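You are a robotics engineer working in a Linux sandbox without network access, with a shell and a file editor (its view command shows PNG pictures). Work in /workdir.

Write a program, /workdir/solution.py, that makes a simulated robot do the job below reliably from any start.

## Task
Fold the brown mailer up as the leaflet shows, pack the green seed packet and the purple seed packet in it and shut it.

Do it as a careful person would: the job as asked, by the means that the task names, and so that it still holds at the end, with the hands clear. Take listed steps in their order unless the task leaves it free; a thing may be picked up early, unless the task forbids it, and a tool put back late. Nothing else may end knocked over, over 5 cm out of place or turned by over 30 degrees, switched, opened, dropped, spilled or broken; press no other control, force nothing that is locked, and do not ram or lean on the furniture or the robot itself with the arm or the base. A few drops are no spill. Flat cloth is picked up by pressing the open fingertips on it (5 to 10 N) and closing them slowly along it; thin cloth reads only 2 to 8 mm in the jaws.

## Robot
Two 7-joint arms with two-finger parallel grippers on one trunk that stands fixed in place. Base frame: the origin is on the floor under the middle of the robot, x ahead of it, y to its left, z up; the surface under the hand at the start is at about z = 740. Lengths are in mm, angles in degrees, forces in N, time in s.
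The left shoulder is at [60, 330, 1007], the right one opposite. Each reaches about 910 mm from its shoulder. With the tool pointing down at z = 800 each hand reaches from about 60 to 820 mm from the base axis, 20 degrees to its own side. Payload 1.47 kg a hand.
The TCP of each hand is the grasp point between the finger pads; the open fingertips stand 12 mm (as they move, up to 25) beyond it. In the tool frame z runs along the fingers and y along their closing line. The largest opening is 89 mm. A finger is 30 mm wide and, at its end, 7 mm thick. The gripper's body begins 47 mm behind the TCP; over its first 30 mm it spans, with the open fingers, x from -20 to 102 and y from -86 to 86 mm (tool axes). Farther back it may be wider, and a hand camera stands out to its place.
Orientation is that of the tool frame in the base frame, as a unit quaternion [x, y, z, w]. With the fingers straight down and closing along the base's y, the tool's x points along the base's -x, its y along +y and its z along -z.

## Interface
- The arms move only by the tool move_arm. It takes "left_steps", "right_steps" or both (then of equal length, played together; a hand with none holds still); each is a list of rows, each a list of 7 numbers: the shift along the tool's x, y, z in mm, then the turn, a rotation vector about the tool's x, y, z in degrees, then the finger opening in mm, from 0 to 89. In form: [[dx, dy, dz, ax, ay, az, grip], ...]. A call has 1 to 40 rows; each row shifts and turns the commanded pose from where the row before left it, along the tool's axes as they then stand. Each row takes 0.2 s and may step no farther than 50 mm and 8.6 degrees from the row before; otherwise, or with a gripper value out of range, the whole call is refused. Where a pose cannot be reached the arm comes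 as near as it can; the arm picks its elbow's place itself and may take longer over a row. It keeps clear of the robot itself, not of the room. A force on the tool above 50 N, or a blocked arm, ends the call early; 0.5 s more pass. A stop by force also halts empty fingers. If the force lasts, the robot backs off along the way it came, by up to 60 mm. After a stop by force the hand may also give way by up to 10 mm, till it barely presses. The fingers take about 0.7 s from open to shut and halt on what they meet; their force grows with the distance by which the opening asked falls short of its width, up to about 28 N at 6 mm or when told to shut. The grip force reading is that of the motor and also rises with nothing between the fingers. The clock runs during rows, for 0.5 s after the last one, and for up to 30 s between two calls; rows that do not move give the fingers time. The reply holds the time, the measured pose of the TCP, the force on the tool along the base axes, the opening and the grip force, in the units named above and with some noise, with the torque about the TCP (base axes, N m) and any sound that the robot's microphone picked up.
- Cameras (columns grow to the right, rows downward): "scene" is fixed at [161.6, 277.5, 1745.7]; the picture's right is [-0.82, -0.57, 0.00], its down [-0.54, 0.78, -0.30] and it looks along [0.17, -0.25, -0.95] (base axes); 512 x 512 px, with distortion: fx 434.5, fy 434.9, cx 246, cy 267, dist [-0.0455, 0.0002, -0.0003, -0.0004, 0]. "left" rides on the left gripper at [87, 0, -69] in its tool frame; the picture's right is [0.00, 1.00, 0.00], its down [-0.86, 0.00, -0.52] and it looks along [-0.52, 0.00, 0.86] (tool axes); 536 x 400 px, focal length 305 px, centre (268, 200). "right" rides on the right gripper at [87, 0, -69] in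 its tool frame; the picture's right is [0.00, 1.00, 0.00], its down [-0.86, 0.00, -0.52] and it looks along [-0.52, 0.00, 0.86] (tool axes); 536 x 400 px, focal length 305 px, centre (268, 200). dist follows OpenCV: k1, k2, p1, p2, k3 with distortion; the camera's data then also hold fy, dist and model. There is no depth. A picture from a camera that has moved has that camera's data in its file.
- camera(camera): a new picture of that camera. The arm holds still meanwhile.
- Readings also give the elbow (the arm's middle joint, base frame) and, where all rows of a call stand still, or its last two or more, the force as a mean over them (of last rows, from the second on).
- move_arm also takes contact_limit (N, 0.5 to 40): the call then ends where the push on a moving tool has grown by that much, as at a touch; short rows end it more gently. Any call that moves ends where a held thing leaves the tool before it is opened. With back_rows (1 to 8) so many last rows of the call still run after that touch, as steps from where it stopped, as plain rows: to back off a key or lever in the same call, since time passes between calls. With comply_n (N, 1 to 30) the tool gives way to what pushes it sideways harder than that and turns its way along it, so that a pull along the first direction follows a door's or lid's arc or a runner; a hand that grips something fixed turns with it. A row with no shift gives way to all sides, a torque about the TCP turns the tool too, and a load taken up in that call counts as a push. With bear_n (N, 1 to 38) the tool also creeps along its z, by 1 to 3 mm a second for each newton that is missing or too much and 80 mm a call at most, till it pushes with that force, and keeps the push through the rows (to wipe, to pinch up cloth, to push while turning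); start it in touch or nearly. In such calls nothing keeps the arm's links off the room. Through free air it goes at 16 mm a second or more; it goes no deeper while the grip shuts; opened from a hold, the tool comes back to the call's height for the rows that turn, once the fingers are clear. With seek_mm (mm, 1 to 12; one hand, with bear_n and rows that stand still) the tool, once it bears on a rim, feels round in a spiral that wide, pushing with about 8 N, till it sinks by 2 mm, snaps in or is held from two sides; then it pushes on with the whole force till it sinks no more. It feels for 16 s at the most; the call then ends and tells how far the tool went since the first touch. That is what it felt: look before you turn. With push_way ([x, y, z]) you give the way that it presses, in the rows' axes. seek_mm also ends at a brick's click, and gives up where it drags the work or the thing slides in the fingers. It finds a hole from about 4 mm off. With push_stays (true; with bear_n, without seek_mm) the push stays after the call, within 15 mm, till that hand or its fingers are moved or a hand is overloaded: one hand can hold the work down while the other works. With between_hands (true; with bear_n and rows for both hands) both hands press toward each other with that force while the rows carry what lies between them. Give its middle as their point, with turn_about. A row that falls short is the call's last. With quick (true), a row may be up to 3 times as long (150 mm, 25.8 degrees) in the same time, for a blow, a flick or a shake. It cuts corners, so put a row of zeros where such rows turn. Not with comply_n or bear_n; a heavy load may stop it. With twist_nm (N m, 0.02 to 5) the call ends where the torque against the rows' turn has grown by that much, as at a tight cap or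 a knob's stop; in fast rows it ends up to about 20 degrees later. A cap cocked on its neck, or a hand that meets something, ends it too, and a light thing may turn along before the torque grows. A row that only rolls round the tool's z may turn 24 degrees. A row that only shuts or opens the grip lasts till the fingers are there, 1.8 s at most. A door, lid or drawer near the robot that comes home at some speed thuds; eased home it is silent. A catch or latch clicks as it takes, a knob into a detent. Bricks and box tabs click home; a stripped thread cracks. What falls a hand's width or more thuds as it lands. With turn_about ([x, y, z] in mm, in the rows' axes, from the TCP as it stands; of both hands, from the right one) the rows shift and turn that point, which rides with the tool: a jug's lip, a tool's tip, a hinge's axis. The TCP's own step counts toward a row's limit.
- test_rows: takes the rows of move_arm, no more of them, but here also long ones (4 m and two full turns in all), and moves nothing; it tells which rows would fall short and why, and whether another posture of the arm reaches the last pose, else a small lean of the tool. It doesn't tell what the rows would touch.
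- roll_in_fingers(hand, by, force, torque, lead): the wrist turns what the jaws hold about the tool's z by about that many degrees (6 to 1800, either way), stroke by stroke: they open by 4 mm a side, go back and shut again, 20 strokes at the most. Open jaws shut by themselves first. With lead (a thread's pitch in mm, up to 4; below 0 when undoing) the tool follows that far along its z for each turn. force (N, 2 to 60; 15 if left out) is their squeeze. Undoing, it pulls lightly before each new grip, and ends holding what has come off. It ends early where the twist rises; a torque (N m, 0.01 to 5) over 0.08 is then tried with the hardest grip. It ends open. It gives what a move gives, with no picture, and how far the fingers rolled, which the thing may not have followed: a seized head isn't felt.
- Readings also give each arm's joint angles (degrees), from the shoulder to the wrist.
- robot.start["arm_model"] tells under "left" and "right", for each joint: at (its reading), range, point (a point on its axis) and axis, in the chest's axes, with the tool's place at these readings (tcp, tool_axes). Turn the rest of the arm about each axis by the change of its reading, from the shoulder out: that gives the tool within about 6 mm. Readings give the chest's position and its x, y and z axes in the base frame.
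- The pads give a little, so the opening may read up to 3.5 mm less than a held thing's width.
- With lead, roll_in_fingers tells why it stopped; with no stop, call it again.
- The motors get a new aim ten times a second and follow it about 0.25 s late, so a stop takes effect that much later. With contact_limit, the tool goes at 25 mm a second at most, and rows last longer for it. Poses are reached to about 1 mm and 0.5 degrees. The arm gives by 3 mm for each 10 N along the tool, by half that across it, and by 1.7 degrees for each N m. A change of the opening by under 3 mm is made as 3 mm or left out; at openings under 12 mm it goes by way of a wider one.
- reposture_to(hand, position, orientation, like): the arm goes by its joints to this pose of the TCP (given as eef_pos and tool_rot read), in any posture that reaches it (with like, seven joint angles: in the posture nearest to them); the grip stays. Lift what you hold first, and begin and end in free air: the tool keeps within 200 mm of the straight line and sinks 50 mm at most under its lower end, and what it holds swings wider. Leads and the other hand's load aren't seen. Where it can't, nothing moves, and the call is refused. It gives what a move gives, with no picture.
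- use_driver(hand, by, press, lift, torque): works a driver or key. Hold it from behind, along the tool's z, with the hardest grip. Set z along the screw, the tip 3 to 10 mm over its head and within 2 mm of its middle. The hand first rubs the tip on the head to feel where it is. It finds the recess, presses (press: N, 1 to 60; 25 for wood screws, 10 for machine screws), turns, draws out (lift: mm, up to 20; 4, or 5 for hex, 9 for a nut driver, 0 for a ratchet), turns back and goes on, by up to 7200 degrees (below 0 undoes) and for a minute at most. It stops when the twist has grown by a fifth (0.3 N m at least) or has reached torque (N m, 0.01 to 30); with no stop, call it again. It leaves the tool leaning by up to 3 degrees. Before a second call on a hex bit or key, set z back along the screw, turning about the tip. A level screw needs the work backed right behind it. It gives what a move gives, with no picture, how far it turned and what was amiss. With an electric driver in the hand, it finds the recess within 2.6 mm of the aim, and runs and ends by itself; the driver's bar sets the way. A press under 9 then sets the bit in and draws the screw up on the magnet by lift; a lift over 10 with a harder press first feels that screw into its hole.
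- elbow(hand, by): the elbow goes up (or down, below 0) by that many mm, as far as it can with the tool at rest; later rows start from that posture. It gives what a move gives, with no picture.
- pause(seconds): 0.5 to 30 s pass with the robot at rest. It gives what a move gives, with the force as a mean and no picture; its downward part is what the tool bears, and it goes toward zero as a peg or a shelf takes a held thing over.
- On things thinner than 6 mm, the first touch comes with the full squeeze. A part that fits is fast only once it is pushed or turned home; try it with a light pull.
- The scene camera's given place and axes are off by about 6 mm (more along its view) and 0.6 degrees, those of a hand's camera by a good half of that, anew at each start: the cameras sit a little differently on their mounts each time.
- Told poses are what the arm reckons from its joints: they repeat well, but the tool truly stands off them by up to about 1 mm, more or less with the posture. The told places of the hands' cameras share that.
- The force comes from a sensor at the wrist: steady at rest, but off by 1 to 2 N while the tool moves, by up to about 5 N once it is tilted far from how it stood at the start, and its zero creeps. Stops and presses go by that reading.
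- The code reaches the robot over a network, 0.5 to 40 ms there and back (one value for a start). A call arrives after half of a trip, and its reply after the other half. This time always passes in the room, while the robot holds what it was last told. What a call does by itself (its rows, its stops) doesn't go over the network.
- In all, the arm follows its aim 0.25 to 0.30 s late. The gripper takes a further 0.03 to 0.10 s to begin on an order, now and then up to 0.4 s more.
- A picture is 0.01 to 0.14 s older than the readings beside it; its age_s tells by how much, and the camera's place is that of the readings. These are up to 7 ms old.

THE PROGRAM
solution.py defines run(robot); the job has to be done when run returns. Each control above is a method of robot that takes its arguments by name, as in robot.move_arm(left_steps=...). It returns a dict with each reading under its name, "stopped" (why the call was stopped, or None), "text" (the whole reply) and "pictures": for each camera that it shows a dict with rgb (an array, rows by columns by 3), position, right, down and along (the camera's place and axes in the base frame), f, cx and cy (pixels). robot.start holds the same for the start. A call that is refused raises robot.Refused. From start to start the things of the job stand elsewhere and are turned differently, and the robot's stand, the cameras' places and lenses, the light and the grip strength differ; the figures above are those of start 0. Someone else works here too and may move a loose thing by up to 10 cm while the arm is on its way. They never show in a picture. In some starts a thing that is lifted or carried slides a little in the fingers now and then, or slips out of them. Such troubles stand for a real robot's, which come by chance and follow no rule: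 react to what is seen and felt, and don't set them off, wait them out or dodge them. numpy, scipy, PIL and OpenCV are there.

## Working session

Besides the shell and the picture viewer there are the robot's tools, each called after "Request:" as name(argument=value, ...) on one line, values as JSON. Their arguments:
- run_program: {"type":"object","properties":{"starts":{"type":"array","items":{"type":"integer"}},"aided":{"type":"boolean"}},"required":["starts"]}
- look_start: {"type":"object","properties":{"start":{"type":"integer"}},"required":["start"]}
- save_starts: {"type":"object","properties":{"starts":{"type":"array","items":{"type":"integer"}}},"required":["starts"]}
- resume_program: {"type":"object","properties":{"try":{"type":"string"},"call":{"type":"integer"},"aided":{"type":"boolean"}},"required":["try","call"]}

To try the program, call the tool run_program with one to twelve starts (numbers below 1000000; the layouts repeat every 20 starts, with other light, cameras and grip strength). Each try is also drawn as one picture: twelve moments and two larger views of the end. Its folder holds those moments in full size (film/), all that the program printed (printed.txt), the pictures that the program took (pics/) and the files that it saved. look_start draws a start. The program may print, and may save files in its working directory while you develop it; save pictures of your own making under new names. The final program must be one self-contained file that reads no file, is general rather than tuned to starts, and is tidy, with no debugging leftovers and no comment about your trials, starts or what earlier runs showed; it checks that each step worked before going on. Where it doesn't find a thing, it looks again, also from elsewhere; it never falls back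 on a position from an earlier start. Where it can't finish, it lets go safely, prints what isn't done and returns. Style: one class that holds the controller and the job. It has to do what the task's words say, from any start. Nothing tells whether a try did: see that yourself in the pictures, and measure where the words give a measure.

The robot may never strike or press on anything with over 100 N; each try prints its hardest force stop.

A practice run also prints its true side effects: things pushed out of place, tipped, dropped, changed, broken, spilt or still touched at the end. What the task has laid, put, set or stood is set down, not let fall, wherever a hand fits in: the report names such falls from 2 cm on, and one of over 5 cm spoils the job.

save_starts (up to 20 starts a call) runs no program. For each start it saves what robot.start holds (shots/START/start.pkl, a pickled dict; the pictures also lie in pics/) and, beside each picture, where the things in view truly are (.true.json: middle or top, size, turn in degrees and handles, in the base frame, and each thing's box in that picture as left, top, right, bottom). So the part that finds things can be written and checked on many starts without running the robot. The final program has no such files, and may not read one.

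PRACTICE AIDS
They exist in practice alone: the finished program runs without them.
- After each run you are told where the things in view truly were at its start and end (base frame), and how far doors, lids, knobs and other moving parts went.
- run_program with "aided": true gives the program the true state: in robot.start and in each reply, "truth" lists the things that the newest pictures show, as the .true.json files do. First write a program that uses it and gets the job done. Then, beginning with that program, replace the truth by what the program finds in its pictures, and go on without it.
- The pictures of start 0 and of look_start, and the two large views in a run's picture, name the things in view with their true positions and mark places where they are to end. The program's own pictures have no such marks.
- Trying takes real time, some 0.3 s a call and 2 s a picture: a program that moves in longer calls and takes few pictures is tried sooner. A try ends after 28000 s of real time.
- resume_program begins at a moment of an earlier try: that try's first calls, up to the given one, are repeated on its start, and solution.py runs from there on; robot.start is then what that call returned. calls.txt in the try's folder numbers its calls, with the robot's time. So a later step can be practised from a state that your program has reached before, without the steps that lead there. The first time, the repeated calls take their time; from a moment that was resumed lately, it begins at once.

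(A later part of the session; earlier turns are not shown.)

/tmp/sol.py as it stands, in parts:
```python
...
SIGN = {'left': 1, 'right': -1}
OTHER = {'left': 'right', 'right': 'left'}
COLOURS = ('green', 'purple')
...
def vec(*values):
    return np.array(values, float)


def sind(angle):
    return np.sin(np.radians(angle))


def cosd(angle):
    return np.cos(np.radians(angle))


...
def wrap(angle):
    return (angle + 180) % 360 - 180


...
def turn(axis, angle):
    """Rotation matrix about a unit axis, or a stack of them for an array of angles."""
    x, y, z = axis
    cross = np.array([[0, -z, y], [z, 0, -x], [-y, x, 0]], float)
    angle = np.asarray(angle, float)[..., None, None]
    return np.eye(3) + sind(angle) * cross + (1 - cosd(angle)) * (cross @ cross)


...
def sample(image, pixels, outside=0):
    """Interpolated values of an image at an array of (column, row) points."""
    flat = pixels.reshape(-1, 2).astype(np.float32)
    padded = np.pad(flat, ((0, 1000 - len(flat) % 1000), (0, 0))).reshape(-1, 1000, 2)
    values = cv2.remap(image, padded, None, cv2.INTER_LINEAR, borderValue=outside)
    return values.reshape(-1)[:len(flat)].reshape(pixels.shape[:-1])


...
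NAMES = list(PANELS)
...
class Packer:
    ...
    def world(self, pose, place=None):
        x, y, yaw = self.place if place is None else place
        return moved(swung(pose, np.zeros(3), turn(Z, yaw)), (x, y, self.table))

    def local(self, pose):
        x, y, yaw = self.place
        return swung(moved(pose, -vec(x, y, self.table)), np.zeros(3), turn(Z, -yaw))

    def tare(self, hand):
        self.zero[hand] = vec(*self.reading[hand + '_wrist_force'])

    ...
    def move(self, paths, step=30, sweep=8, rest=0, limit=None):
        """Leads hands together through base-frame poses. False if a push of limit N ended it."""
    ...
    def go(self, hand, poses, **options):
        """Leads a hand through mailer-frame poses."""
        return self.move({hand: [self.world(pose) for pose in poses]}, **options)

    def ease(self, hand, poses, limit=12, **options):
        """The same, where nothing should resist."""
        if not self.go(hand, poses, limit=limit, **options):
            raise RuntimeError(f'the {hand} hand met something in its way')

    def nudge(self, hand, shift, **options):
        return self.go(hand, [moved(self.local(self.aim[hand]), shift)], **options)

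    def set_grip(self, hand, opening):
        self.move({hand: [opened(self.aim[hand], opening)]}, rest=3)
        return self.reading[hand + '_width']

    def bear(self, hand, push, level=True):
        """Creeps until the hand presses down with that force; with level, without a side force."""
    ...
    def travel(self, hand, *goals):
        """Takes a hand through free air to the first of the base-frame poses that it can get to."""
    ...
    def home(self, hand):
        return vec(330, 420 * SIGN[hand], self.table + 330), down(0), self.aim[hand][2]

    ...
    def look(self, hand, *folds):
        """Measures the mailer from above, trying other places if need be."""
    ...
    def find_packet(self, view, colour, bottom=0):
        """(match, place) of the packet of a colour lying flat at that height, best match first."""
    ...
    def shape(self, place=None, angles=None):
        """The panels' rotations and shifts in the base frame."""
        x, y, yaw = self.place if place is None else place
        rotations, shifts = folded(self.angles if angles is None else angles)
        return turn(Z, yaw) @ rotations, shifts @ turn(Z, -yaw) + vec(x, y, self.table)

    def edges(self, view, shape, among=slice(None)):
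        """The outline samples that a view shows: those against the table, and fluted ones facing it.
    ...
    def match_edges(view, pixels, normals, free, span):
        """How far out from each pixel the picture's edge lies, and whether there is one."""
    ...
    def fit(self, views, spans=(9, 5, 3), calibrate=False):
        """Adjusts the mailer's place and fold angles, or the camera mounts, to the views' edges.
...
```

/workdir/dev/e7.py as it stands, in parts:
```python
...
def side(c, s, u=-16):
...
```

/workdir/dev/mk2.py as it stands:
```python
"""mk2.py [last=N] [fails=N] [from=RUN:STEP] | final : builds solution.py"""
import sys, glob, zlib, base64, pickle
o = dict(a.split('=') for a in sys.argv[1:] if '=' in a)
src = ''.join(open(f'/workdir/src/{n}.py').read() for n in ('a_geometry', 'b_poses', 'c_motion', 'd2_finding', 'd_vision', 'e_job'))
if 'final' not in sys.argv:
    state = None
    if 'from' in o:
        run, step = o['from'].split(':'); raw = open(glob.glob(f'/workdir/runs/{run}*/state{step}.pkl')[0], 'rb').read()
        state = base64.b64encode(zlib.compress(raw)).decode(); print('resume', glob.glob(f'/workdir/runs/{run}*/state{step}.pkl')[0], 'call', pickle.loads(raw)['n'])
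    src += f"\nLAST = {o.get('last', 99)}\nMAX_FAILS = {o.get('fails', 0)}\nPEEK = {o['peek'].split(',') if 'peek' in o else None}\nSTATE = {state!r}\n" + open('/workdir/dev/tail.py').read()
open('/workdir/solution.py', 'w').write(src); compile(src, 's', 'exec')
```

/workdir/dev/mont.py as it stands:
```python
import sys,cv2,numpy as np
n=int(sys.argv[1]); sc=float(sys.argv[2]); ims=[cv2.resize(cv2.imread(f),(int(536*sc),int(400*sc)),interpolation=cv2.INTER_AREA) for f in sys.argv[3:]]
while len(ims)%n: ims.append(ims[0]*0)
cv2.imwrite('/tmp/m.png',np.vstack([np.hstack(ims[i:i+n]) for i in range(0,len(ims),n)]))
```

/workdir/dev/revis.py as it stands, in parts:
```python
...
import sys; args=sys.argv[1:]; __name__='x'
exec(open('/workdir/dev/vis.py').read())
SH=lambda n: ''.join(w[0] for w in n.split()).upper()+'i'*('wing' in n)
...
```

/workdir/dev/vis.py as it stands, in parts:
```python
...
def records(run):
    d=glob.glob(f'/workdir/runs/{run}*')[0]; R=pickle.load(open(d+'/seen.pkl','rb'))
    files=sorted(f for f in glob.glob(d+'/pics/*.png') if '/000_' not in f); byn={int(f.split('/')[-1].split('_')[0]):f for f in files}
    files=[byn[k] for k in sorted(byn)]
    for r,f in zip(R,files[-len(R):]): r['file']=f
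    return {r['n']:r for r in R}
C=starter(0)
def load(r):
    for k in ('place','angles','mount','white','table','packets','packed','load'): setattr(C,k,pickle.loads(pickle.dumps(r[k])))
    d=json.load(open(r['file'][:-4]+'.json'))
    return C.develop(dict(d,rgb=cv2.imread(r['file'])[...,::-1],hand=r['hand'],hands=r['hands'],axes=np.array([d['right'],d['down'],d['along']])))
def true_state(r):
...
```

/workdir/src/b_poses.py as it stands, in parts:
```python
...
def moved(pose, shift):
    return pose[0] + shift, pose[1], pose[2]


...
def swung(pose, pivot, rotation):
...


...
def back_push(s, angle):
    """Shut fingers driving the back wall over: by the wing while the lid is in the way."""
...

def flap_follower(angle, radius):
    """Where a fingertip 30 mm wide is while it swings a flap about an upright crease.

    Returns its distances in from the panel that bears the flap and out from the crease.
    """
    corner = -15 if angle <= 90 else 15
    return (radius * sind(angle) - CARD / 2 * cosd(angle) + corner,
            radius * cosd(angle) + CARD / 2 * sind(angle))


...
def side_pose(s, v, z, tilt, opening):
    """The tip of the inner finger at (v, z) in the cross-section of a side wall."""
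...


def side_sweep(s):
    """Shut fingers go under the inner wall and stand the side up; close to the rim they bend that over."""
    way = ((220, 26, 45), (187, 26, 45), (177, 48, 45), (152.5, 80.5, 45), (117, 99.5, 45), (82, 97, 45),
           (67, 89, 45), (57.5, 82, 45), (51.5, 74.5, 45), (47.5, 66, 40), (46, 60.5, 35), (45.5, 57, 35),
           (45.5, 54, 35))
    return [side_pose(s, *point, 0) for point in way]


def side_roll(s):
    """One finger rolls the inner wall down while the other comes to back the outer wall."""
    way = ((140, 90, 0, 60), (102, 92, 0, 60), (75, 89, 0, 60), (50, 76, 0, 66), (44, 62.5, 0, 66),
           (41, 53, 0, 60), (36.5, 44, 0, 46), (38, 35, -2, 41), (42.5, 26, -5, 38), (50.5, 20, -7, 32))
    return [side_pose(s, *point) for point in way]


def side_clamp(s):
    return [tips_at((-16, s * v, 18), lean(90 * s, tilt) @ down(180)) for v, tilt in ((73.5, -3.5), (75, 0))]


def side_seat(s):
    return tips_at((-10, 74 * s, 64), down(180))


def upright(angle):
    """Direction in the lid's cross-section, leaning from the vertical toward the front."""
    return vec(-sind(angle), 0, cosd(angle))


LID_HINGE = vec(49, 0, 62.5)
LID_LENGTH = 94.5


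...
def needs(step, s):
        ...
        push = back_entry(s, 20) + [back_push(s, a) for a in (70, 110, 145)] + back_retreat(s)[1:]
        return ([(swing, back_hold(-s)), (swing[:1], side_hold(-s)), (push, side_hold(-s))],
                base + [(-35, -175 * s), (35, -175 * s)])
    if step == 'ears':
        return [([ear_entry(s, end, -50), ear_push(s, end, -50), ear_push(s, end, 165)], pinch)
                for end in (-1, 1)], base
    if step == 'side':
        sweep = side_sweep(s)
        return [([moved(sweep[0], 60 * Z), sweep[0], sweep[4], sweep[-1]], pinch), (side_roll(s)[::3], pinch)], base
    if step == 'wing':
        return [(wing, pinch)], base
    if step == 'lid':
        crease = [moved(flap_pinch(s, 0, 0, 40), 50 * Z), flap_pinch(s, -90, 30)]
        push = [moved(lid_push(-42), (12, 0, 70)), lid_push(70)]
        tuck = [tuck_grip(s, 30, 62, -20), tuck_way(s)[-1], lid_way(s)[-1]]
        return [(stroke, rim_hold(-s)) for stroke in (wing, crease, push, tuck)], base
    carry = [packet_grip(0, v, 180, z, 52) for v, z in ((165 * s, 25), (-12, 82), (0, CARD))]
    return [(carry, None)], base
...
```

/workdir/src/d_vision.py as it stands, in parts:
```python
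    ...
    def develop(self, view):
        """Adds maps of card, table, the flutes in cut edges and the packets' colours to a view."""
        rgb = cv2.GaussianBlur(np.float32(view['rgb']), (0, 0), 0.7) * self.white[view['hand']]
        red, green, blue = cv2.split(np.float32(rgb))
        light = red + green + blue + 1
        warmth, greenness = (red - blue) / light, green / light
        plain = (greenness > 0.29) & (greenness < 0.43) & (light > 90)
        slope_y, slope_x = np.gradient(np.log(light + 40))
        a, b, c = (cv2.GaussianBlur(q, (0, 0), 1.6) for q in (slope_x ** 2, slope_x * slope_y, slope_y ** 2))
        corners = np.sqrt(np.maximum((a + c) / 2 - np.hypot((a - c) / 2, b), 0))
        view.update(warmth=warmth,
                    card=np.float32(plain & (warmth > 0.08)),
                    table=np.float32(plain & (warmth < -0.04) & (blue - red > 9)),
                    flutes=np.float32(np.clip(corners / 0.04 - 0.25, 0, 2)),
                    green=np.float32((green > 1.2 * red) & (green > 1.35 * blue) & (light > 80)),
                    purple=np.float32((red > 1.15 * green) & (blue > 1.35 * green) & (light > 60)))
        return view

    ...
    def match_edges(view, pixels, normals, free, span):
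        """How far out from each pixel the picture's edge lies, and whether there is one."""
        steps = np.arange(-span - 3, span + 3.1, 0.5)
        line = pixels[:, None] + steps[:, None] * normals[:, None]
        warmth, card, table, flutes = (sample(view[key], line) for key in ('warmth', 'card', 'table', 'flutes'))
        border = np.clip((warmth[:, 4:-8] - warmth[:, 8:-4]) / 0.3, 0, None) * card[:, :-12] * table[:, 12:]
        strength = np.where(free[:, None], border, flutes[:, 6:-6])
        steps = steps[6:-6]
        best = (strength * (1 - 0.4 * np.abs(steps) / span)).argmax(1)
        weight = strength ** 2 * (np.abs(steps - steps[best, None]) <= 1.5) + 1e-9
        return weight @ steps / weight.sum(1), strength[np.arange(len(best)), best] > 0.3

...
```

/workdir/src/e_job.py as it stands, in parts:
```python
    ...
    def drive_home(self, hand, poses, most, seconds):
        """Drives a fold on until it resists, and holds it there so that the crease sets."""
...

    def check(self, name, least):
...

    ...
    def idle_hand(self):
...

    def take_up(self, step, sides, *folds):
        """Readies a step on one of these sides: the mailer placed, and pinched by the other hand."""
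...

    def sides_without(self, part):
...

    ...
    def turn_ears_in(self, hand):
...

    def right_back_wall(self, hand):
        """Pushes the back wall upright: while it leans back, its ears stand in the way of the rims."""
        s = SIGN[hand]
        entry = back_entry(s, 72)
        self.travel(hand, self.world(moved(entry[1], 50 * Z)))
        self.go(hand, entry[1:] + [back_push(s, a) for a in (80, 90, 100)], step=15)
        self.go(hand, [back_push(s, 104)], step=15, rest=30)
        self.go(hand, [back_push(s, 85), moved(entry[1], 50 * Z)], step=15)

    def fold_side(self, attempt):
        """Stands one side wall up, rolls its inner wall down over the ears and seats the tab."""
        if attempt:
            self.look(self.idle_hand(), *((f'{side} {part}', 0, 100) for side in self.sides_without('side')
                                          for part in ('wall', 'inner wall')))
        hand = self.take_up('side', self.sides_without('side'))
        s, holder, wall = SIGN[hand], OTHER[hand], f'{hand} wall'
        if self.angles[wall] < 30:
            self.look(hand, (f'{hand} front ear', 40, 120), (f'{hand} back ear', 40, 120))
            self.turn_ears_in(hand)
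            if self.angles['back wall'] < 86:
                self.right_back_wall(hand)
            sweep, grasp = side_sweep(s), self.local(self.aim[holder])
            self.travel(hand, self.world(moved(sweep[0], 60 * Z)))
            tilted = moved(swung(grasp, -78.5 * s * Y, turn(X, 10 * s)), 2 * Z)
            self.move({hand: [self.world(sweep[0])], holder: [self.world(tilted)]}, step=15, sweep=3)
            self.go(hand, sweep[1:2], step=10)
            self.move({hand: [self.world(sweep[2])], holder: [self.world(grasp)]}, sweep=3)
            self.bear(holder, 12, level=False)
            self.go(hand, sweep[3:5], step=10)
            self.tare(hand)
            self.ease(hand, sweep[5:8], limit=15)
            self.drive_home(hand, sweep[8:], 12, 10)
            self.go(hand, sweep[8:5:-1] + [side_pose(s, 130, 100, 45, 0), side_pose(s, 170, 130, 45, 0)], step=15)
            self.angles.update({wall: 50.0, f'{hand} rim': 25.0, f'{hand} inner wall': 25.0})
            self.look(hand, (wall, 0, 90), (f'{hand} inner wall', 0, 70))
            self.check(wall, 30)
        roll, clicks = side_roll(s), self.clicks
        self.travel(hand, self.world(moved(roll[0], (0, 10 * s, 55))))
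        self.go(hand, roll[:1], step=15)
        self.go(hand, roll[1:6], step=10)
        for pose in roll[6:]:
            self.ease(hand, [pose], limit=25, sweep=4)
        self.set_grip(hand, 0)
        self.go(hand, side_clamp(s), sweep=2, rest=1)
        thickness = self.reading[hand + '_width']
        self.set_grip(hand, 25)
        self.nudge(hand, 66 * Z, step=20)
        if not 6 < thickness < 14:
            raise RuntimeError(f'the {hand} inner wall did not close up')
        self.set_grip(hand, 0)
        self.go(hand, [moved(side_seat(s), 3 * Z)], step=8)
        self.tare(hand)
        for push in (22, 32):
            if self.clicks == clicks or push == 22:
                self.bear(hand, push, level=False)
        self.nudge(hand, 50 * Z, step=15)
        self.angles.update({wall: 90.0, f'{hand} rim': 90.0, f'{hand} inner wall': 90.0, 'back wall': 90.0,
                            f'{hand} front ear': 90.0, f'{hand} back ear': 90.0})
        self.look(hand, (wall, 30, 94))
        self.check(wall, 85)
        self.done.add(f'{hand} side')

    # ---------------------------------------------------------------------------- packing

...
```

View /tmp/m.png

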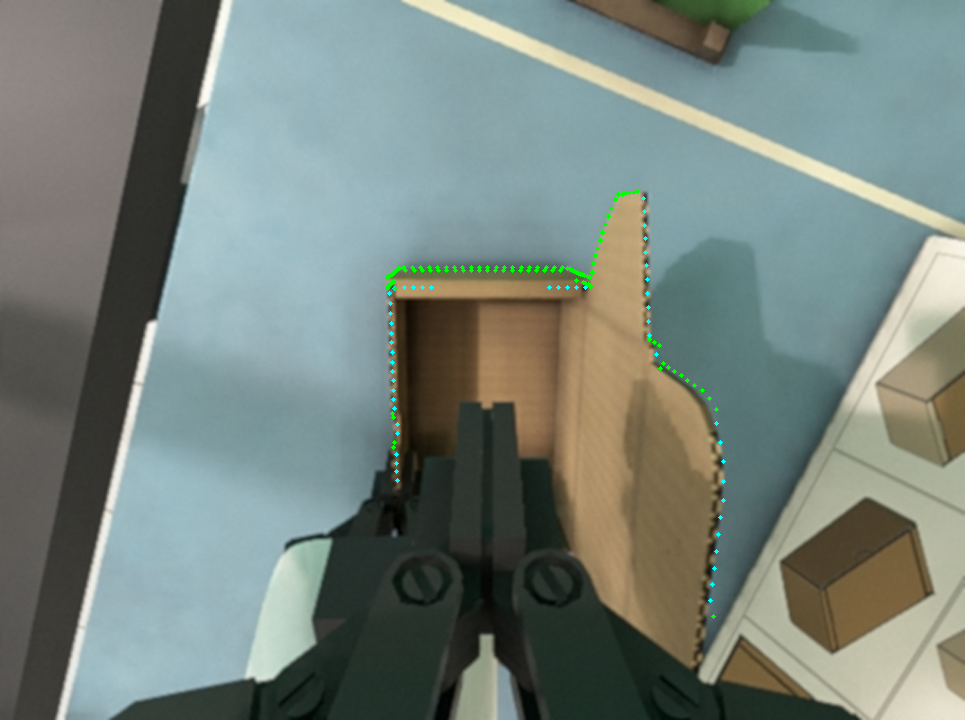

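```bash
cd /workdir; python dev/vis.py 048 378 "crop=(0,75,40,70)" raw=1 k=4 && echo ok
```

```text
ok
```

View /tmp/m.png

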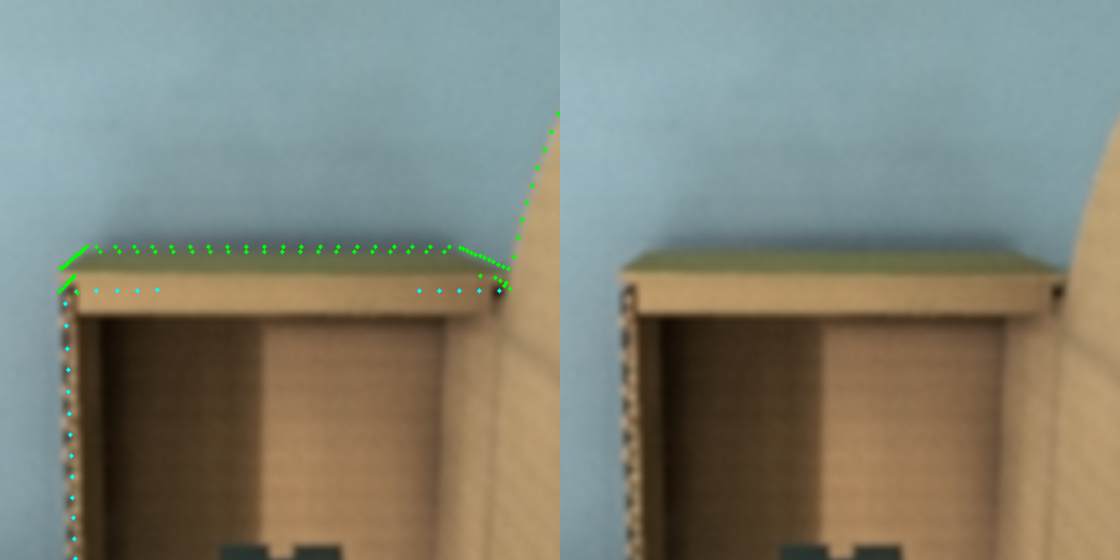

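```bash
cd /workdir; cat dev/revis.py; cat > dev/why.py <<'E'
"""why.py RUN N..: per panel, samples expected/found/inlier after a fit from the true state; overlay green inlier, yellow found, red missed"""
import sys
args=sys.argv[1:]; sys.argv=sys.argv[:1]; __name__='x'
exec(open('/workdir/dev/vis.py').read())
R=records(args[0]); ims=[]; k=1.6
for n in map(int,args[1:]):
    v=load(R[n]); C.place,C.angles=true_state(R[n]); q=C.fit([v])
    pan,flat,px,nr,free=C.edges(v,C.shape()); off,found=C.match_edges(v,px,nr,free,3)
    known=sum(sample(v[key],px+4*nr) for key in ('card','table'))>.5
    print(n,'q',round(q,2),{NAMES[p]:(int((known|found)[pan==p].sum()),int(found[pan==p].sum()),int((found&(abs(off)<1.5))[pan==p].sum())) for p in set(pan)})
    im=cv2.resize(np.ascontiguousarray(v['rgb'][...,::-1]),None,fx=k,fy=k,interpolation=cv2.INTER_CUBIC)
    for p,f,o,kn in zip(px,found,off,known): cv2.circle(im,tuple(np.int32((p+.5)*k)),2,(0,255,0) if f and abs(o)<1.5 else (0,255,255) if f else (0,0,255) if kn else (200,200,200),-1)
    ims.append(im)
cv2.imwrite('/tmp/m.png',np.hstack(ims))
E
python dev/why.py 048 378 332
```

```text
"""revis.py RUN: redoes every glance of a run offline (state before = truth +- noise for unknown stale angles)"""
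import sys; args=sys.argv[1:]; __name__='x'
exec(open('/workdir/dev/vis.py').read())
SH=lambda n: ''.join(w[0] for w in n.split()).upper()+'i'*('wing' in n)
for run in args:
  last={}
  for n,r in records(run).items():
    last.update(r['truth']['angles'])
    if 'folds' not in r: continue
    v=load(r); C.snap=lambda h:v; C.note_packets=lambda v:None
    for k,a in last.items():
        if k not in [f[0] for f in r['folds']] and abs(C.angles[k]-a)>15 or abs(a)<1.5 and k not in [f[0] for f in r['folds']]: C.angles[k]=a*(abs(a)>1.5)
    q=[]; fit=Packer.fit; C.fit=lambda *a: q.append(fit(C,*a)) or q[-1]
    ok=C.glance(r['hand'],*r['folds']); t=r['truth']
    print(n,r['hand'][0],'' if ok else 'FAIL',f'{q[-1]:.2f}',C.place-t['place'] if t['place'] is not None else '',*[f"{SH(k)}={C.angles[k]:.0f}/{a:.0f}" for k,a in t['angles'].items() if abs(C.angles[k]-a)>3.5 or k in [f[0] for f in r['folds']]])
378 q 0.59 {'base': (20, 4, 4), 'front wall': (25, 22, 20), 'back wall': (2, 0, 0), 'lid': (4, 3, 3), 'flap': (20, 20, 20), 'left front ear': (5, 3, 1), 'left back ear': (5, 2, 1), 'left wall': (41, 16, 16), 'left rim': (3, 1, 0), 'left wing': (27, 26, 26)}
332 q 0.55 {'base': (2, 0, 0), 'front wall': (32, 26, 25), 'back wall': (12, 0, 0), 'lid': (4, 3, 2), 'flap': (17, 17, 16), 'left front ear': (18, 8, 2), 'left back ear': (21, 8, 1), 'left wall': (15, 8, 3), 'left rim': (18, 18, 18), 'left inner wall': (43, 29, 24), 'left wing': (27, 24, 24)}
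```

```bash
cd /workdir; cat > /tmp/p.py <<'E'
import sys; __name__='x'
exec(open('/workdir/dev/vis.py').read())
R=records('048'); v=load(R[378]); C.place,C.angles=true_state(R[378])
pan,flat,px,nr,free=C.edges(v,C.shape()); i=np.where(pan==0)[0][[3,10,16]]
rgb=cv2.GaussianBlur(np.float32(v['rgb']),(0,0),.7)*C.white['left']
np.set_printoptions(precision=2)
for j in i:
    line=px[j]+np.arange(-6,7)[:,None]*nr[j]
    c=np.array([sample(np.float32(rgb[...,k]),line) for k in range(3)])
    print(c.round().astype(int)); print('warm',sample(v['warmth'],line)); print('green',c[1]/c.sum(0)); print(sample(v['card'],line),sample(v['table'],line))
E
python /tmp/p.py
```

```text
[[144 125 109 102 100  97  94  92  92  93  97 102 107]
 [126 115 107 104 103 102 101 102 105 108 114 120 126]
 [ 86  76  70  69  72  76  84  94 104 111 117 124 129]]
warm [ 0.16  0.15  0.14  0.12  0.1   0.07  0.03 -0.01 -0.04 -0.06 -0.06 -0.06 -0.06]
green [0.35 0.36 0.37 0.38 0.38 0.37 0.36 0.35 0.35 0.35 0.35 0.35 0.35]
[1.   1.   1.   1.   1.   0.59 0.   0.   0.   0.   0.   0.   0.  ] [0.   0.   0.   0.   0.   0.   0.   0.   0.41 1.   1.   1.   1.  ]
[[136 118 106 100  96  92  86  82  81  84  88  94 100]
 [119 110 104 102 100  97  93  92  94  98 104 111 118]
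 [ 81  73  68  68  70  73  78  85  93 100 107 115 122]]
warm [ 0.17  0.15  0.13  0.12  0.1   0.07  0.03 -0.01 -0.04 -0.06 -0.06 -0.06 -0.07]
green [0.35 0.36 0.37 0.38 0.38 0.37 0.36 0.35 0.35 0.35 0.35 0.35 0.35]
[1.   1.   1.   1.   1.   0.59 0.   0.   0.   0.   0.   0.   0.  ] [0.   0.   0.   0.   0.   0.   0.   0.   0.41 1.   1.   1.   1.  ]
[[123 109 100  97  95  91  85  81  80  82  87  93  98]
 [106  99  96  96  96  95  92  91  93  97 103 110 117]
 [ 70  64  63  64  67  72  78  86  93 100 107 114 121]]
warm [ 0.18  0.16  0.14  0.13  0.1   0.07  0.03 -0.02 -0.05 -0.06 -0.07 -0.07 -0.07]
green [0.35 0.36 0.37 0.37 0.37 0.37 0.36 0.35 0.35 0.35 0.35 0.35 0.35]
[1.   1.   1.   1.   1.   0.59 0.   0.   0.   0.   0.   0.   0.  ] [0.   0.   0.   0.   0.   0.   0.   0.41 1.   1.   1.   1.   1.  ]
```

```bash
cd /workdir; sed -i 's#border = np.clip((warmth\[:, 4:-8\] - warmth\[:, 8:-4\]) / 0.3, 0, None)#border = np.clip((warmth[:, 4:-8] - warmth[:, 8:-4]) / 0.16, 0, None)#' src/d_vision.py; head -20 dev/dry2.py; python dev/why.py 048 378 332; python dev/vis.py 048 332 "crop=(0,85,50,75)" raw=1 k=4
```

```text
"""dry2.py START|RUN [first step]: kinematic dry run of src with stubbed vision and forces"""
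import sys, pickle, glob, time, json
sys.path.insert(0,'/workdir/dev')
src = ''.join(open(f'/workdir/src/{n}.py').read() for n in ('a_geometry', 'b_poses', 'c_motion', 'd2_finding', 'd_vision', 'e_job'))
open('/tmp/sol.py','w').write(src); exec(compile(src,'/tmp/sol.py','exec')); np.set_printoptions(precision=1, suppress=True, linewidth=200)
class Fake:
    class Refused(Exception): pass
    def __init__(s, start):
        s.start = start; s.t = 0; s.n = 0; s.warn=[]
    def attach(s, c):
        s.c = c; s.P = {h: list(c.aim[h]) for h in SIGN}; s.q = {h: vec(*s.start[h + '_joint angles']) for h in SIGN}
    def rep(s):
        d = {'stopped': None, 'text': '', 'time_s': s.t}; s.n += 1
        for h, (p, R, g) in s.P.items():
            d.update({h + '_eef_pos': p, h + '_tool_rot': Rotation.from_matrix(R).as_quat(), h + '_width': s.width(h, g), h + '_wrist_force': [0, 0, 0], h + '_joint angles': s.q[h]})
        return d
    def width(s, h, g):
        return g
    def move_arm(s, left_steps=None, right_steps=None, **k):
        for h, rows in (('left', left_steps), ('right', right_steps)):
378 q 0.82 {'base': (20, 20, 20), 'front wall': (27, 23, 20), 'back wall': (2, 0, 0), 'lid': (4, 3, 3), 'flap': (20, 20, 20), 'left front ear': (7, 4, 1), 'left back ear': (6, 2, 1), 'left wall': (41, 41, 38), 'left rim': (3, 1, 0), 'left wing': (27, 27, 27)}
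332 q 0.58 {'base': (2, 1, 0), 'front wall': (36, 36, 30), 'back wall': (12, 0, 0), 'lid': (4, 3, 3), 'flap': (16, 16, 15), 'left front ear': (21, 15, 6), 'left back ear': (20, 3, 0), 'left wall': (15, 9, 5), 'left rim': (18, 18, 18), 'left inner wall': (43, 36, 24), 'left wing': (27, 24, 24)}
```

View /tmp/m.png

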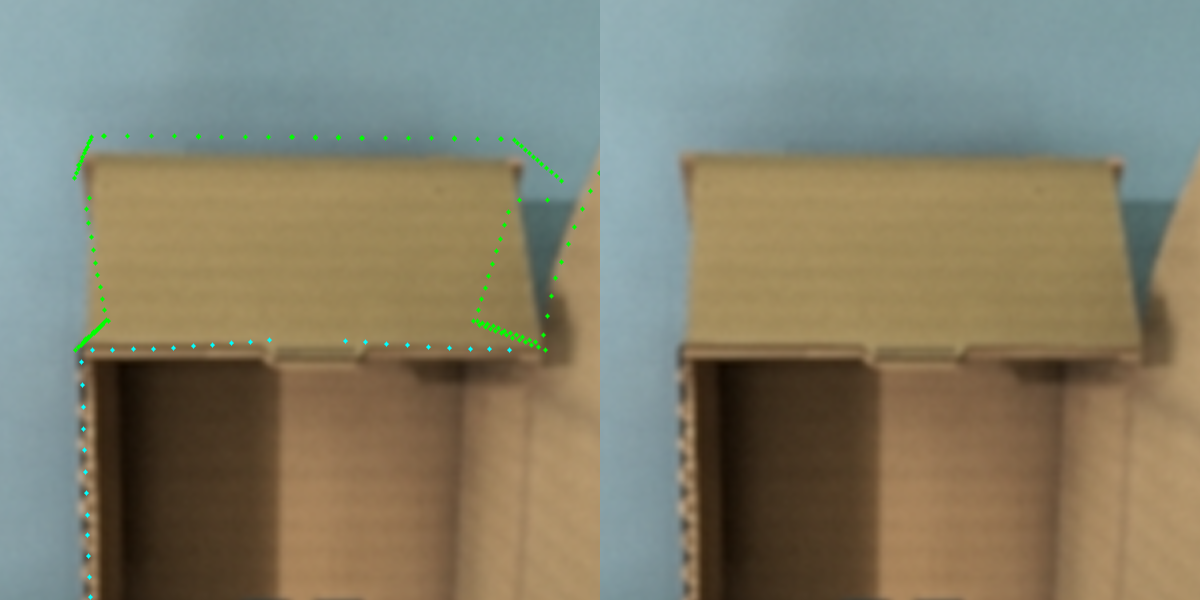

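```bash
cd /workdir; python - <<'E'
p='src/b_poses.py'; s=open(p).read()
a=s.index('def side_sweep'); b=s.index('def side_clamp')
s=s[:a]+'''def side_sweep(s):
    """Shut fingers go under the inner wall, stand the side up and tip the inner wall inward."""
    way = ((220, 26), (187, 26), (177, 48), (152.5, 80.5), (117, 99.5), (82, 97), (67, 89), (57.5, 82), (51.5, 74.5))
    return [side_pose(s, v, z, 45, 0) for v, z in way]


def side_backed(s, v, z, tilt):
    """The inner finger at (v, z), with the outer one against the upright wall."""
    room = 80.5 - v
    return side_pose(s, v, z, tilt, (room / cosd(tilt) if tilt > 0 else room * cosd(tilt) - (64 - z) * sind(tilt)) - 3)


def side_catch(s):
    """The open fingers stand the sprung side up again, the inner one passing over it."""
    return [side_pose(s, 150, 83, 40, 55), side_backed(s, 36, 83, 40)]


def rim_crease(s):
    """Pressed close to the rim, the side bends at the rim's outer crease alone."""
    return [side_backed(s, *point) for point in ((42, 78, 40), (48, 72, 40), (49, 66, 39), (49, 62, 38),
                                                 (48.5, 59, 36), (48, 56, 34))]


def side_roll(s):
    """The inner finger rolls the inner wall down over the ears."""
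    way = ((43, 55, 25), (38, 51, 15), (36, 44, 6), (38, 35, -2), (42.5, 26, -5), (50.5, 20, -6), (58, 19, -5),
           (63, 18, -4))
    return [side_backed(s, *point) for point in way]


'''+s[b:]
s=s.replace('''        return [([moved(sweep[0], 60 * Z), sweep[0], sweep[4], sweep[-1]], pinch), (side_roll(s)[::3], pinch)], base
''','''        strokes = ([moved(sweep[0], 60 * Z), sweep[0], sweep[4], sweep[-1]],
                   side_catch(s) + side_roll(s)[::3], back_righting(s)[::3])
        return [(stroke, pinch) for stroke in strokes], base
''')
s=s.replace('''def flap_follower(''','''def back_righting(s):
    """From above, behind the wing, and on till the back wall stands upright."""
    behind = moved(back_push(s, 72), 14 * X)
    return [moved(behind, 50 * Z), behind, back_push(s, 85), back_push(s, 104)]


def flap_follower(''')
open(p,'w').write(s)
p='src/e_job.py'; s=open(p).read()
a=s.index("    def right_back_wall"); b=s.index("    # ---------------------------------------------------------------------------- packing")
s=s[:a]+'''    def fold_side(self, attempt):
        """Stands one side wall up, rolls its inner wall down over the ears and seats the tab."""
        sides = self.sides_without('side')
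        if attempt:
            self.look(self.idle_hand(), *((f'{side} {part}', 0, 100) for side in sides for part in ('wall', 'inner wall')))
        hand = self.take_up('side', sides)
        wall, clicks = f'{hand} wall', self.clicks
        if self.angles[wall] < 30:
            self.look(hand, (f'{hand} front ear', 40, 120), (f'{hand} back ear', 40, 120))
            self.turn_ears_in(hand)
        if self.angles[wall] < 80 and len(sides) == 2:
            self.right_back_wall(hand)
        if self.angles[wall] < 30:
            self.stand_side_up(hand)
        if self.angles[wall] < 80:
            self.roll_side_in(hand, 10 + 5 * attempt)
        self.seat_tab(hand, clicks)
        self.done.add(f'{hand} side')

    def right_back_wall(self, hand):
        """While the back wall leans back, its ears stand in the way of the rims."""
        way = back_righting(SIGN[hand])
        self.travel(hand, self.world(way[0]))
        self.go(hand, way[1:], step=15, rest=25)
        self.go(hand, way[-2::-1], step=20)
        self.angles['back wall'] = 85.0

    def stand_side_up(self, hand):
        """The holding hand tips the mailer, so that the other can get under its side."""
        s, holder, wall = SIGN[hand], OTHER[hand], f'{hand} wall'
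        sweep, grasp = side_sweep(s), self.local(self.aim[holder])
        self.travel(hand, self.world(moved(sweep[0], 60 * Z)))
        tilted = moved(swung(grasp, -78.5 * s * Y, turn(X, 10 * s)), 2 * Z)
        self.move({hand: [self.world(sweep[0])], holder: [self.world(tilted)]}, step=15, sweep=3)
        self.go(hand, sweep[1:2], step=10)
        self.move({hand: [self.world(sweep[2])], holder: [self.world(grasp)]}, sweep=3)
        self.bear(holder, 12, level=False)
        self.go(hand, sweep[3:5], step=10)
        self.ease(hand, sweep[5:], limit=15, rest=15)
        self.go(hand, sweep[-2:5:-1] + [side_pose(s, 130, 100, 45, 0), side_pose(s, 170, 130, 45, 0)], step=15)
        self.angles.update({wall: 50.0, f'{hand} rim': 35.0, f'{hand} inner wall': 5.0})
        self.look(hand, (wall, 0, 90), (f'{hand} inner wall', 0, 70))
        self.check(wall, 30)

    def roll_side_in(self, hand, seconds):
        """The rim's crease is set first: it then presses the tab into its slot as that comes over it."""
        s, wall = SIGN[hand], f'{hand} wall'
        catch = side_catch(s)
        self.travel(hand, self.world(moved(catch[0], (0, 10 * s, 55))))
        self.go(hand, catch[:1], step=15)
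        self.tare(hand)
        self.ease(hand, catch[1:], limit=15)
        self.drive_home(hand, rim_crease(s), 10, seconds)
        for pose in side_roll(s):
            self.ease(hand, [pose], limit=20, sweep=4)
        self.set_grip(hand, 0)
        self.go(hand, side_clamp(s), sweep=2, rest=1)
        self.set_grip(hand, 25)
        self.nudge(hand, 66 * Z, step=20)
        self.angles.update({f'{hand} {part}': 90.0 for part in ('wall', 'rim', 'inner wall', 'front ear', 'back ear')})
        self.look(hand, (wall, 30, 94))
        if self.angles[wall] < 80:
            self.angles.update({f'{hand} rim': 55.0, f'{hand} inner wall': 60.0})
            raise RuntimeError(f'the {hand} side springs open again')

    def seat_tab(self, hand, clicks):
        """Presses on the rim till the tab has clicked home."""
        seat = side_seat(SIGN[hand])
        self.travel(hand, self.world(moved(seat, 30 * Z)))
        self.go(hand, [moved(seat, 3 * Z)], step=8)
        self.tare(hand)
        self.bear(hand, 22, level=False)
        if self.clicks == clicks:
            self.bear(hand, 34, level=False)
        self.nudge(hand, 40 * Z, step=15)
        self.angles['back wall'] = 90.0
        self.look(hand, (f'{hand} wall', 30, 94))
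        self.check(f'{hand} wall', 85)

'''+s[b:]
open(p,'w').write(s)
E
python dev/mk2.py last=6 from=045_start3:5 peek=roll_side_in; python dev/dry2.py 3 2>&1 | tail -20
```

```text
resume /workdir/runs/045_start3/state5.pkl call 283
```

Request:
resume_program(try="045_start3", call=283, aided=true)

```text
start 3: the program ran to its end; ended at 561 s after 23 calls; force stops 0; side effects: none; picture: runs/049_start3/film.png
truly, at the start (base frame, mm): brown mailer middle [352.0, 25.0, 741.0], turned -54.0 degrees; seed packet middle [311.0, -291.0, 749.0], turned 109.0 degrees; brown mailer inside top [355.0, 28.0, 743.0], turned -54.0 degrees; seed packet middle [497.0, -255.0, 749.0], turned 69.0 degrees; drive brush middle [436.0, -373.0, 769.0], turned -90.0 degrees; short brush middle [420.0, -441.0, 769.0], turned -90.0 degrees; roller rest middle [420.0, -406.0, 747.0], turned -90.0 degrees; brusher frame middle [457.0, -593.0, 791.0], turned -90.0 degrees; brusher leaflet middle [694.0, -593.0, 873.0], turned -90.0 degrees; brown mailer back wall middle [417.0, 72.0, 741.0], turned to -0.0 degrees (shut 90.0, open 0.0); brown mailer right back ear middle [472.0, -7.0, 741.0], turned to 0.0 degrees (shut 90.0, open 0.0); brown mailer right outer wall middle [416.0, -63.0, 741.0], turned to -0.0 degrees (shut 90.0, open 0.0); brown mailer left back ear middle [359.0, 149.0, 741.0], turned to 0.0 degrees (shut 90.0, open 0.0); brown mailer front wall middle [288.0, -21.0, 741.0], turned to 0.0 degrees (shut 90.0, open 0.0); brown mailer lid middle [480.0, 118.0, 741.0], turned to -0.0 degrees (shut 90.0, open 0.0); brown mailer left outer wall middle [288.0, 114.0, 741.0], turned to -0.0 degrees (shut 90.0, open 0.0)
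truly, at the end (base frame, mm): brown mailer middle [415.0, 55.0, 741.0], turned -90.0 degrees; seed packet middle [311.0, -291.0, 749.0], turned 109.0 degrees; brown mailer inside top [419.0, 55.0, 743.0], turned -90.0 degrees; seed packet middle [497.0, -255.0, 749.0], turned 69.0 degrees; brown mailer tuck flap middle [501.0, 55.0, 920.0], turned to -0.0 degrees (shut 90.0, open 0.0); drive brush middle [436.0, -373.0, 769.0], turned -90.0 degrees; brown mailer left lid wing middle [486.0, 144.0, 847.0], turned to 0.7 degrees (shut 90.0, open 0.0); brown mailer lid middle [486.0, 55.0, 848.0], turned to 0.7 degrees (shut 90.0, open 0.0); brown mailer right inner wall middle [414.0, -120.0, 742.0], turned to 0.1 degrees (shut 90.0, open 0.0); roller rest middle [420.0, -406.0, 747.0], turned -90.0 degrees; brown mailer right lid wing middle [486.0, -34.0, 847.0], turned to 0.5 degrees (shut 90.0, open 0.0); brown mailer left front ear middle [384.0, 128.0, 773.0], turned to 95.9 degrees (shut 90.0, open 0.0); brown mailer left back ear middle [449.0, 129.0, 774.0], turned to 93.3 degrees (shut 90.0, open 0.0); brown mailer right wall top middle [414.0, -87.0, 742.0], turned to -0.2 degrees (shut 90.0, open 0.0); short brush middle [420.0, -441.0, 769.0], turned -90.0 degrees; brown mailer front wall middle [362.0, 56.0, 771.0], turned to 83.1 degrees (shut 90.0, open 0.0)
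truly, parts that move: brown mailer back wall turns from 90 (shut) to 0 (open) degrees: -0 at the start, -0 to 77.9 on the way, 77.9 at the end; brown mailer right back ear turns from 90 (shut) to 0 (open) degrees: 0 at the start, 0 to 93.2 on the way, 93.2 at the end; brown mailer right outer wall turns from 90 (shut) to 0 (open) degrees: -0 at the start, -0 to 0.2 on the way, 0.2 at the end; brown mailer left back ear turns from 90 (shut) to 0 (open) degrees: 0 at the start, 0 to 93.3 on the way, 93.3 at the end; brown mailer front wall turns from 90 (shut) to 0 (open) degrees: 0 at the start, 0 to 89.8 on the way, 83.1 at the end; brown mailer lid turns from 90 (shut) to 0 (open) degrees: -0 at the start, -0 to 0.7 on the way, 0.7 at the end; brown mailer left outer wall turns from 90 (shut) to 0 (open) degrees: -0 at the start, -0 to 0.1 on the way, 0.1 at the end; brown mailer right front ear turns from 90 (shut) to 0 (open) degrees: 93.3 at the start, 93.3 to 93.3 on the way, 93.3 at the end
== 5 fold the first side call 283 t=0 cpu=0
  [283] park purple from [ 497.5 -257.5  151.6]
fold the first side: the purple packet does not keep its place
     pick:1633 < park:1671 < park:1958 < station:1128 < take_up:1471 < fold_side:1511 [306]
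too many failures
```

```bash
cd /workdir; cat dev/dryall.sh; ls runs/049_start3/pics | grep png | tr '\n' ' '; cut -c1-200 runs/049_start3/log.txt; python dev/mont.py 2 1 $(ls runs/049_start3/pics/*.png | tail -4)
```

```text
export OMP_NUM_THREADS=1 OPENBLAS_NUM_THREADS=1; cd /workdir
A=""; B=""; i=0; for s in ${@:-0 1 2 3 4 5 6 7 8 9 10 11 12 13 14 15 16 17 18 19}; do if [ $((i%2)) = 0 ]; then A="$A $s"; else B="$B $s"; fi; i=$((i+1)); done
python dev/dry3.py $A > /tmp/a.txt 2>&1 & python dev/dry3.py $B > /tmp/b.txt 2>&1; wait; cat /tmp/a.txt /tmp/b.txt | sed 's/\. / /g; s/\.\]/]/g; s/  */ /g; s/<<module>//g' | tr -d "'" | cut -c1-330
332_right.png 334_right.png 336_right.png 338_right.png 340_right.png 342_right.png 345_right.png 347_right.png 349_right.png 351_right.png 284 533s let_go l [404.5 103.6 978.9] w0.0 F[ 0.1  0.2 -0.5] | r [365.7  10.3 790.9] w2.8 F[0.3 1.3 3.2]  
285 534s set_grip<let_go<pick l [404.5 103.5 978.9] w0.0 F[ 0.1  0.3 -0.4] | r [365.2   9.4 788.7] w30.0 F[-0.4  0.   0.4]  
286 536s let_go l [404.5 103.5 978.9] w0.0 F[ 0.3  0.2 -0.4] | r [364.1  -6.3 854.3] w30.0 F[0.  0.5 0.4]  
287 538s travel<pick<park l [404.4 103.6 978.9] w0.0 F[ 0.1  0.  -0.5] | r [ 501.8 -260.6  838.2] w75.6 F[0.2 0.6 0.5]  
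289 541s travel<overview<seek_packet l [404.5 103.6 978.9] w0.0 F[ 0.2  0.4 -0.3] | r [ 401.  -149.3 1086.3] w88.4 F[-0.4  0.5  0.4]  
291 543s set_grip<overview<seek_packet l [404.5 103.6 978.9] w0.0 F[ 0.2  0.2 -0.3] | r [ 401.5 -148.9 1086.3] w0.0 F[-0.2  0.4  0.2]  
293 546s travel<pick<park l [404.4 103.5 978.9] w0.0 F[ 0.1  0.  -0.3] | r [ 501.3 -259.1  838.9] w76.5 F[-0.4  0.4  0.9]  
295 549s travel<overview<seek_packet l [404.5 103.5 978.9] w0.0 F[ 0.   0.2 -0.3] | r [ 399.4 -148.3 1085.8] w88.8 F[-1.   0.5 -0.3]  
297 551s set_grip<overview<seek_packet l [404.5 103.5 978.9] w0.0 F[-0.1 -0.1 -0.2] | r [ 399.9 -148.7 1085.6] w0.0 F[-0.4  0.7  0.4]  
299 554s travel<pick<park l [404.4 103.6 978.9] w0.0 F[ 0.  -0.1 -0.2] | r [ 500.8 -256.3  837.3] w75.6 F[-0.7  0.5  0.9]  
301 556s travel<overview<seek_packet l [404.4 103.5 978.9] w0.0 F[-0.1 -0.1 -0.1] | r [ 401.1 -149.  1085.9] w88.8 F[-0.3 -0.1  0.4]  
303 558s set_grip<overview<seek_packet l [404.5 103.5 978.9] w0.0 F[-0.1  0.  -0.2] | r [ 401.2 -148.8 1085.8] w0.0 F[-0.2 -0.1  0.4]  
305 561s travel<pick<park l [404.4 103.6 978.9] w0.0 F[ 0.1 -0.1 -0.2] | r [ 500.9 -256.1  837.6] w75.6 F[0.2 0.3 0.6]  
```

View /tmp/m.png

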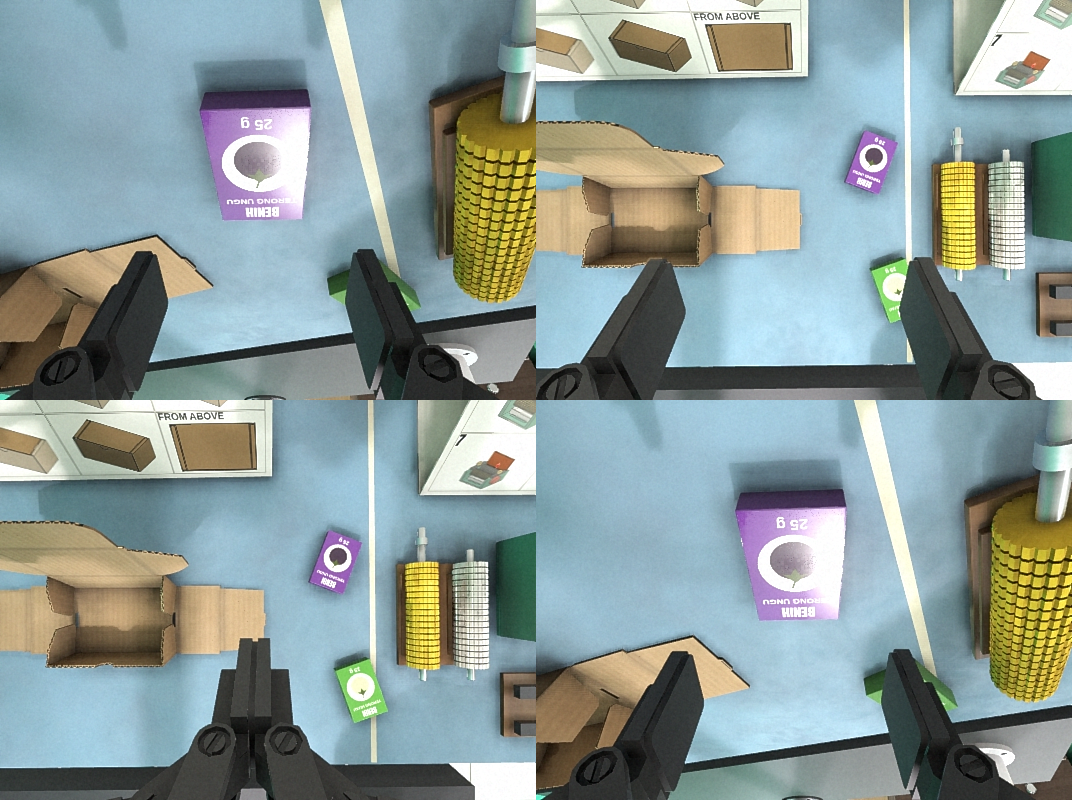

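```bash
cd /workdir; python - <<'E'
p='src/d_vision.py'; s=open(p).read()
s=s.replace("green=np.float32((green > 1.2 * red) & (green > 1.35 * blue) & (light > 80))","green=np.float32((green > 1.1 * red + 5) & (green > 1.15 * blue + 5) & (light > 80))")
s=s.replace("purple=np.float32((red > 1.15 * green) & (blue > 1.35 * green) & (light > 60))","purple=np.float32((red > 1.03 * green + 3) & (blue > 1.1 * green + 8) & (light > 60))")
open(p,'w').write(s)
E
cat > dev/pk.py <<'E'
"""pk.py RUN..: packet finder on all saved views vs truth"""
import sys; args=sys.argv[1:]; __name__='x'
exec(open('/workdir/dev/vis.py').read())
np.set_printoptions(precision=1)
for run in args:
  for n,r in records(run).items():
    if r['hand'] is None or not r['truth']['packets']: continue
    v=load(r); out=[]
    for c in COLOURS:
        for m,p in C.find_packet(v,c):
            t=min(r['truth']['packets'],key=lambda t:np.hypot(t[0]-p[0],t[1]-p[1]))
            out.append(f"{c[0]} {m:.2f} {vec(p[0]-t[0],p[1]-t[1],wrap(2*(p[2]-t[3]))/2)}")
    print(run,n,r['hand'][0],len(r['truth']['packets']),*out)
E
python dev/pk.py 049 045_start3 045_start17 043_start7; cat > /tmp/p.py <<'E'
import sys; __name__='x'
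exec(open('/workdir/dev/vis.py').read())
R=records('049'); ims=[]
for n in list(R)[-2:]:
    v=load(R[n]); im=np.ascontiguousarray(v['rgb'][...,::-1]); im[v['purple']>0]=(255,0,255); im[v['green']>0]=(0,255,0); ims.append(im)
cv2.imwrite('/tmp/m.png',np.hstack(ims)); print(C.white)
E
python /tmp/p.py
```

```text
049 288 r 2 p 0.96 [-1.2  1.   0.1]
049 290 r 2 p 0.98 [-1.2 -0.9 -0.4]
049 292 r 2 g 0.98 [-0.8 -0.   0.2] p 0.98 [-1.4 -0.5 -0.2]
049 294 r 2 p 0.95 [-1.3  0.5 -0.2]
049 296 r 2 p 0.98 [-1.1 -0.6 -0.2]
049 298 r 2 g 0.98 [-0.5  0.   0.3] p 0.98 [-1.2 -0.7  0.1]
049 300 r 2 p 0.94 [-0.4  1.4 -0.6]
049 302 r 2 p 0.98 [-1.  -0.8 -0.1]
049 304 r 2 g 0.98 [-0.4 -0.2  0.2] p 0.98 [-1.  -0.8 -0.4]
049 306 r 2 p 0.93 [-0.8  1.3 -0.7]
045_start3 5 r 2 p 0.94 [-5.2  5.1 -1.4]
045_start3 7 r 2 g 0.97 [-2.6  3.9  0.5] p 0.93 [-5.1  5.3 -1.1]
045_start3 9 l 2
045_start3 11 l 2
045_start3 14 l 2
045_start3 16 l 2
045_start3 20 r 2
045_start3 22 r 2
045_start3 25 l 2
045_start3 54 l 2 p 0.90 [-0.1 -2.3 -4.7]
045_start3 58 r 2
045_start3 61 l 2
045_start3 80 l 2 p 0.89 [ 0.4 -3.  -4.8]
045_start3 82 r 2
045_start3 92 l 2
045_start3 107 l 2
045_start3 118 l 2
045_start3 127 l 2
045_start3 129 r 2
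045_start3 144 l 2
045_start3 156 r 2
045_start3 175 r 2
045_start3 188 l 2
045_start3 198 l 2
045_start3 226 l 2
045_start3 238 r 2
045_start3 250 r 2
045_start3 258 r 2
045_start3 270 l 2
045_start3 282 l 2
045_start3 290 l 2
045_start3 292 l 2
045_start3 294 l 2
045_start3 306 l 2
045_start3 329 l 2
045_start17 5 r 2 g 0.97 [ 0.4 -3.9  0.6] p 0.97 [ 0.2 -2.8  0.2]
045_start17 7 r 2 g 0.97 [-0.1 -3.6  0.4] p 0.97 [ 0.2 -2.7  0.5]
045_start17 9 l 2 g 0.93 [ -2.8 -13.5  -1.3]
045_start17 11 l 2 g 0.93 [ -2.9 -13.1  -1.9]
045_start17 14 l 2
045_start17 16 l 2
045_start17 20 r 2 g 0.96 [-0.2 -3.  -0.3] p 0.90 [ 0.  -3.1 -1. ]
045_start17 22 r 2 g 0.94 [2.2 1.7 0.9]
045_start17 25 l 2
045_start17 46 l 2
045_start17 49 r 2 g 0.98 [0.2 0.3 0.4]
045_start17 51 l 2
045_start17 70 l 2
045_start17 72 l 2
045_start17 81 r 2 g 0.92 [-0.  -0.5  0.5]
045_start17 95 r 2
045_start17 107 r 2 g 0.89 [-0.5 -0.   0.2]
045_start17 116 l 2
045_start17 118 l 2
045_start17 133 r 2 g 0.85 [1.6 7.3 0.1]
045_start17 135 r 2 g 0.89 [0.7 3.3 0.2]
045_start17 160 r 2 g 0.98 [-0.4 -0.1  0.6]
045_start17 175 l 2
043_start7 5 r 2 g 0.95 [ 3.8 -1.  -1. ] p 0.97 [ 4.3 -2.2 -0.5]
043_start7 7 r 2 p 0.97 [ 4.2 -2.  -0. ]
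043_start7 9 l 2 g 0.96 [-6.6  1.1 -0.1] p 0.94 [-6.4 -2.2 -1.4]
043_start7 11 l 2 g 0.93 [-6.6  2.1 -0.1] p 0.94 [-6.2 -0.6 -1.2]
043_start7 14 l 2 p 0.94 [-1.   5.7  1.4]
043_start7 17 l 2 p 0.94 [-4.2 -2.1 -0.7]
043_start7 21 r 2 g 0.97 [ 1.2 -3.8 -0.3] p 0.93 [ 2.9 -5.5 -1.8]
043_start7 23 r 2 g 0.97 [-0.8  1.6 -0.1]
043_start7 28 l 2
043_start7 39 r 2
043_start7 50 r 2
043_start7 60 r 2 g 0.95 [1.3 1.  0.2]
043_start7 69 l 2
043_start7 71 l 2 p 0.87 [ 1.2 -5.8 -1.3]
043_start7 78 r 2 p 0.95 [ 0.1  1.3 -0.2]
043_start7 95 r 2 p 0.96 [-0.1  1.3 -0.3]
043_start7 107 l 2
043_start7 118 l 2
043_start7 138 r 2
043_start7 150 l 2
043_start7 162 l 2
043_start7 174 l 2
043_start7 186 l 2
{'left': array([0.9, 0.9, 0.9]), 'right': array([1. , 0.9, 0.9])}
```

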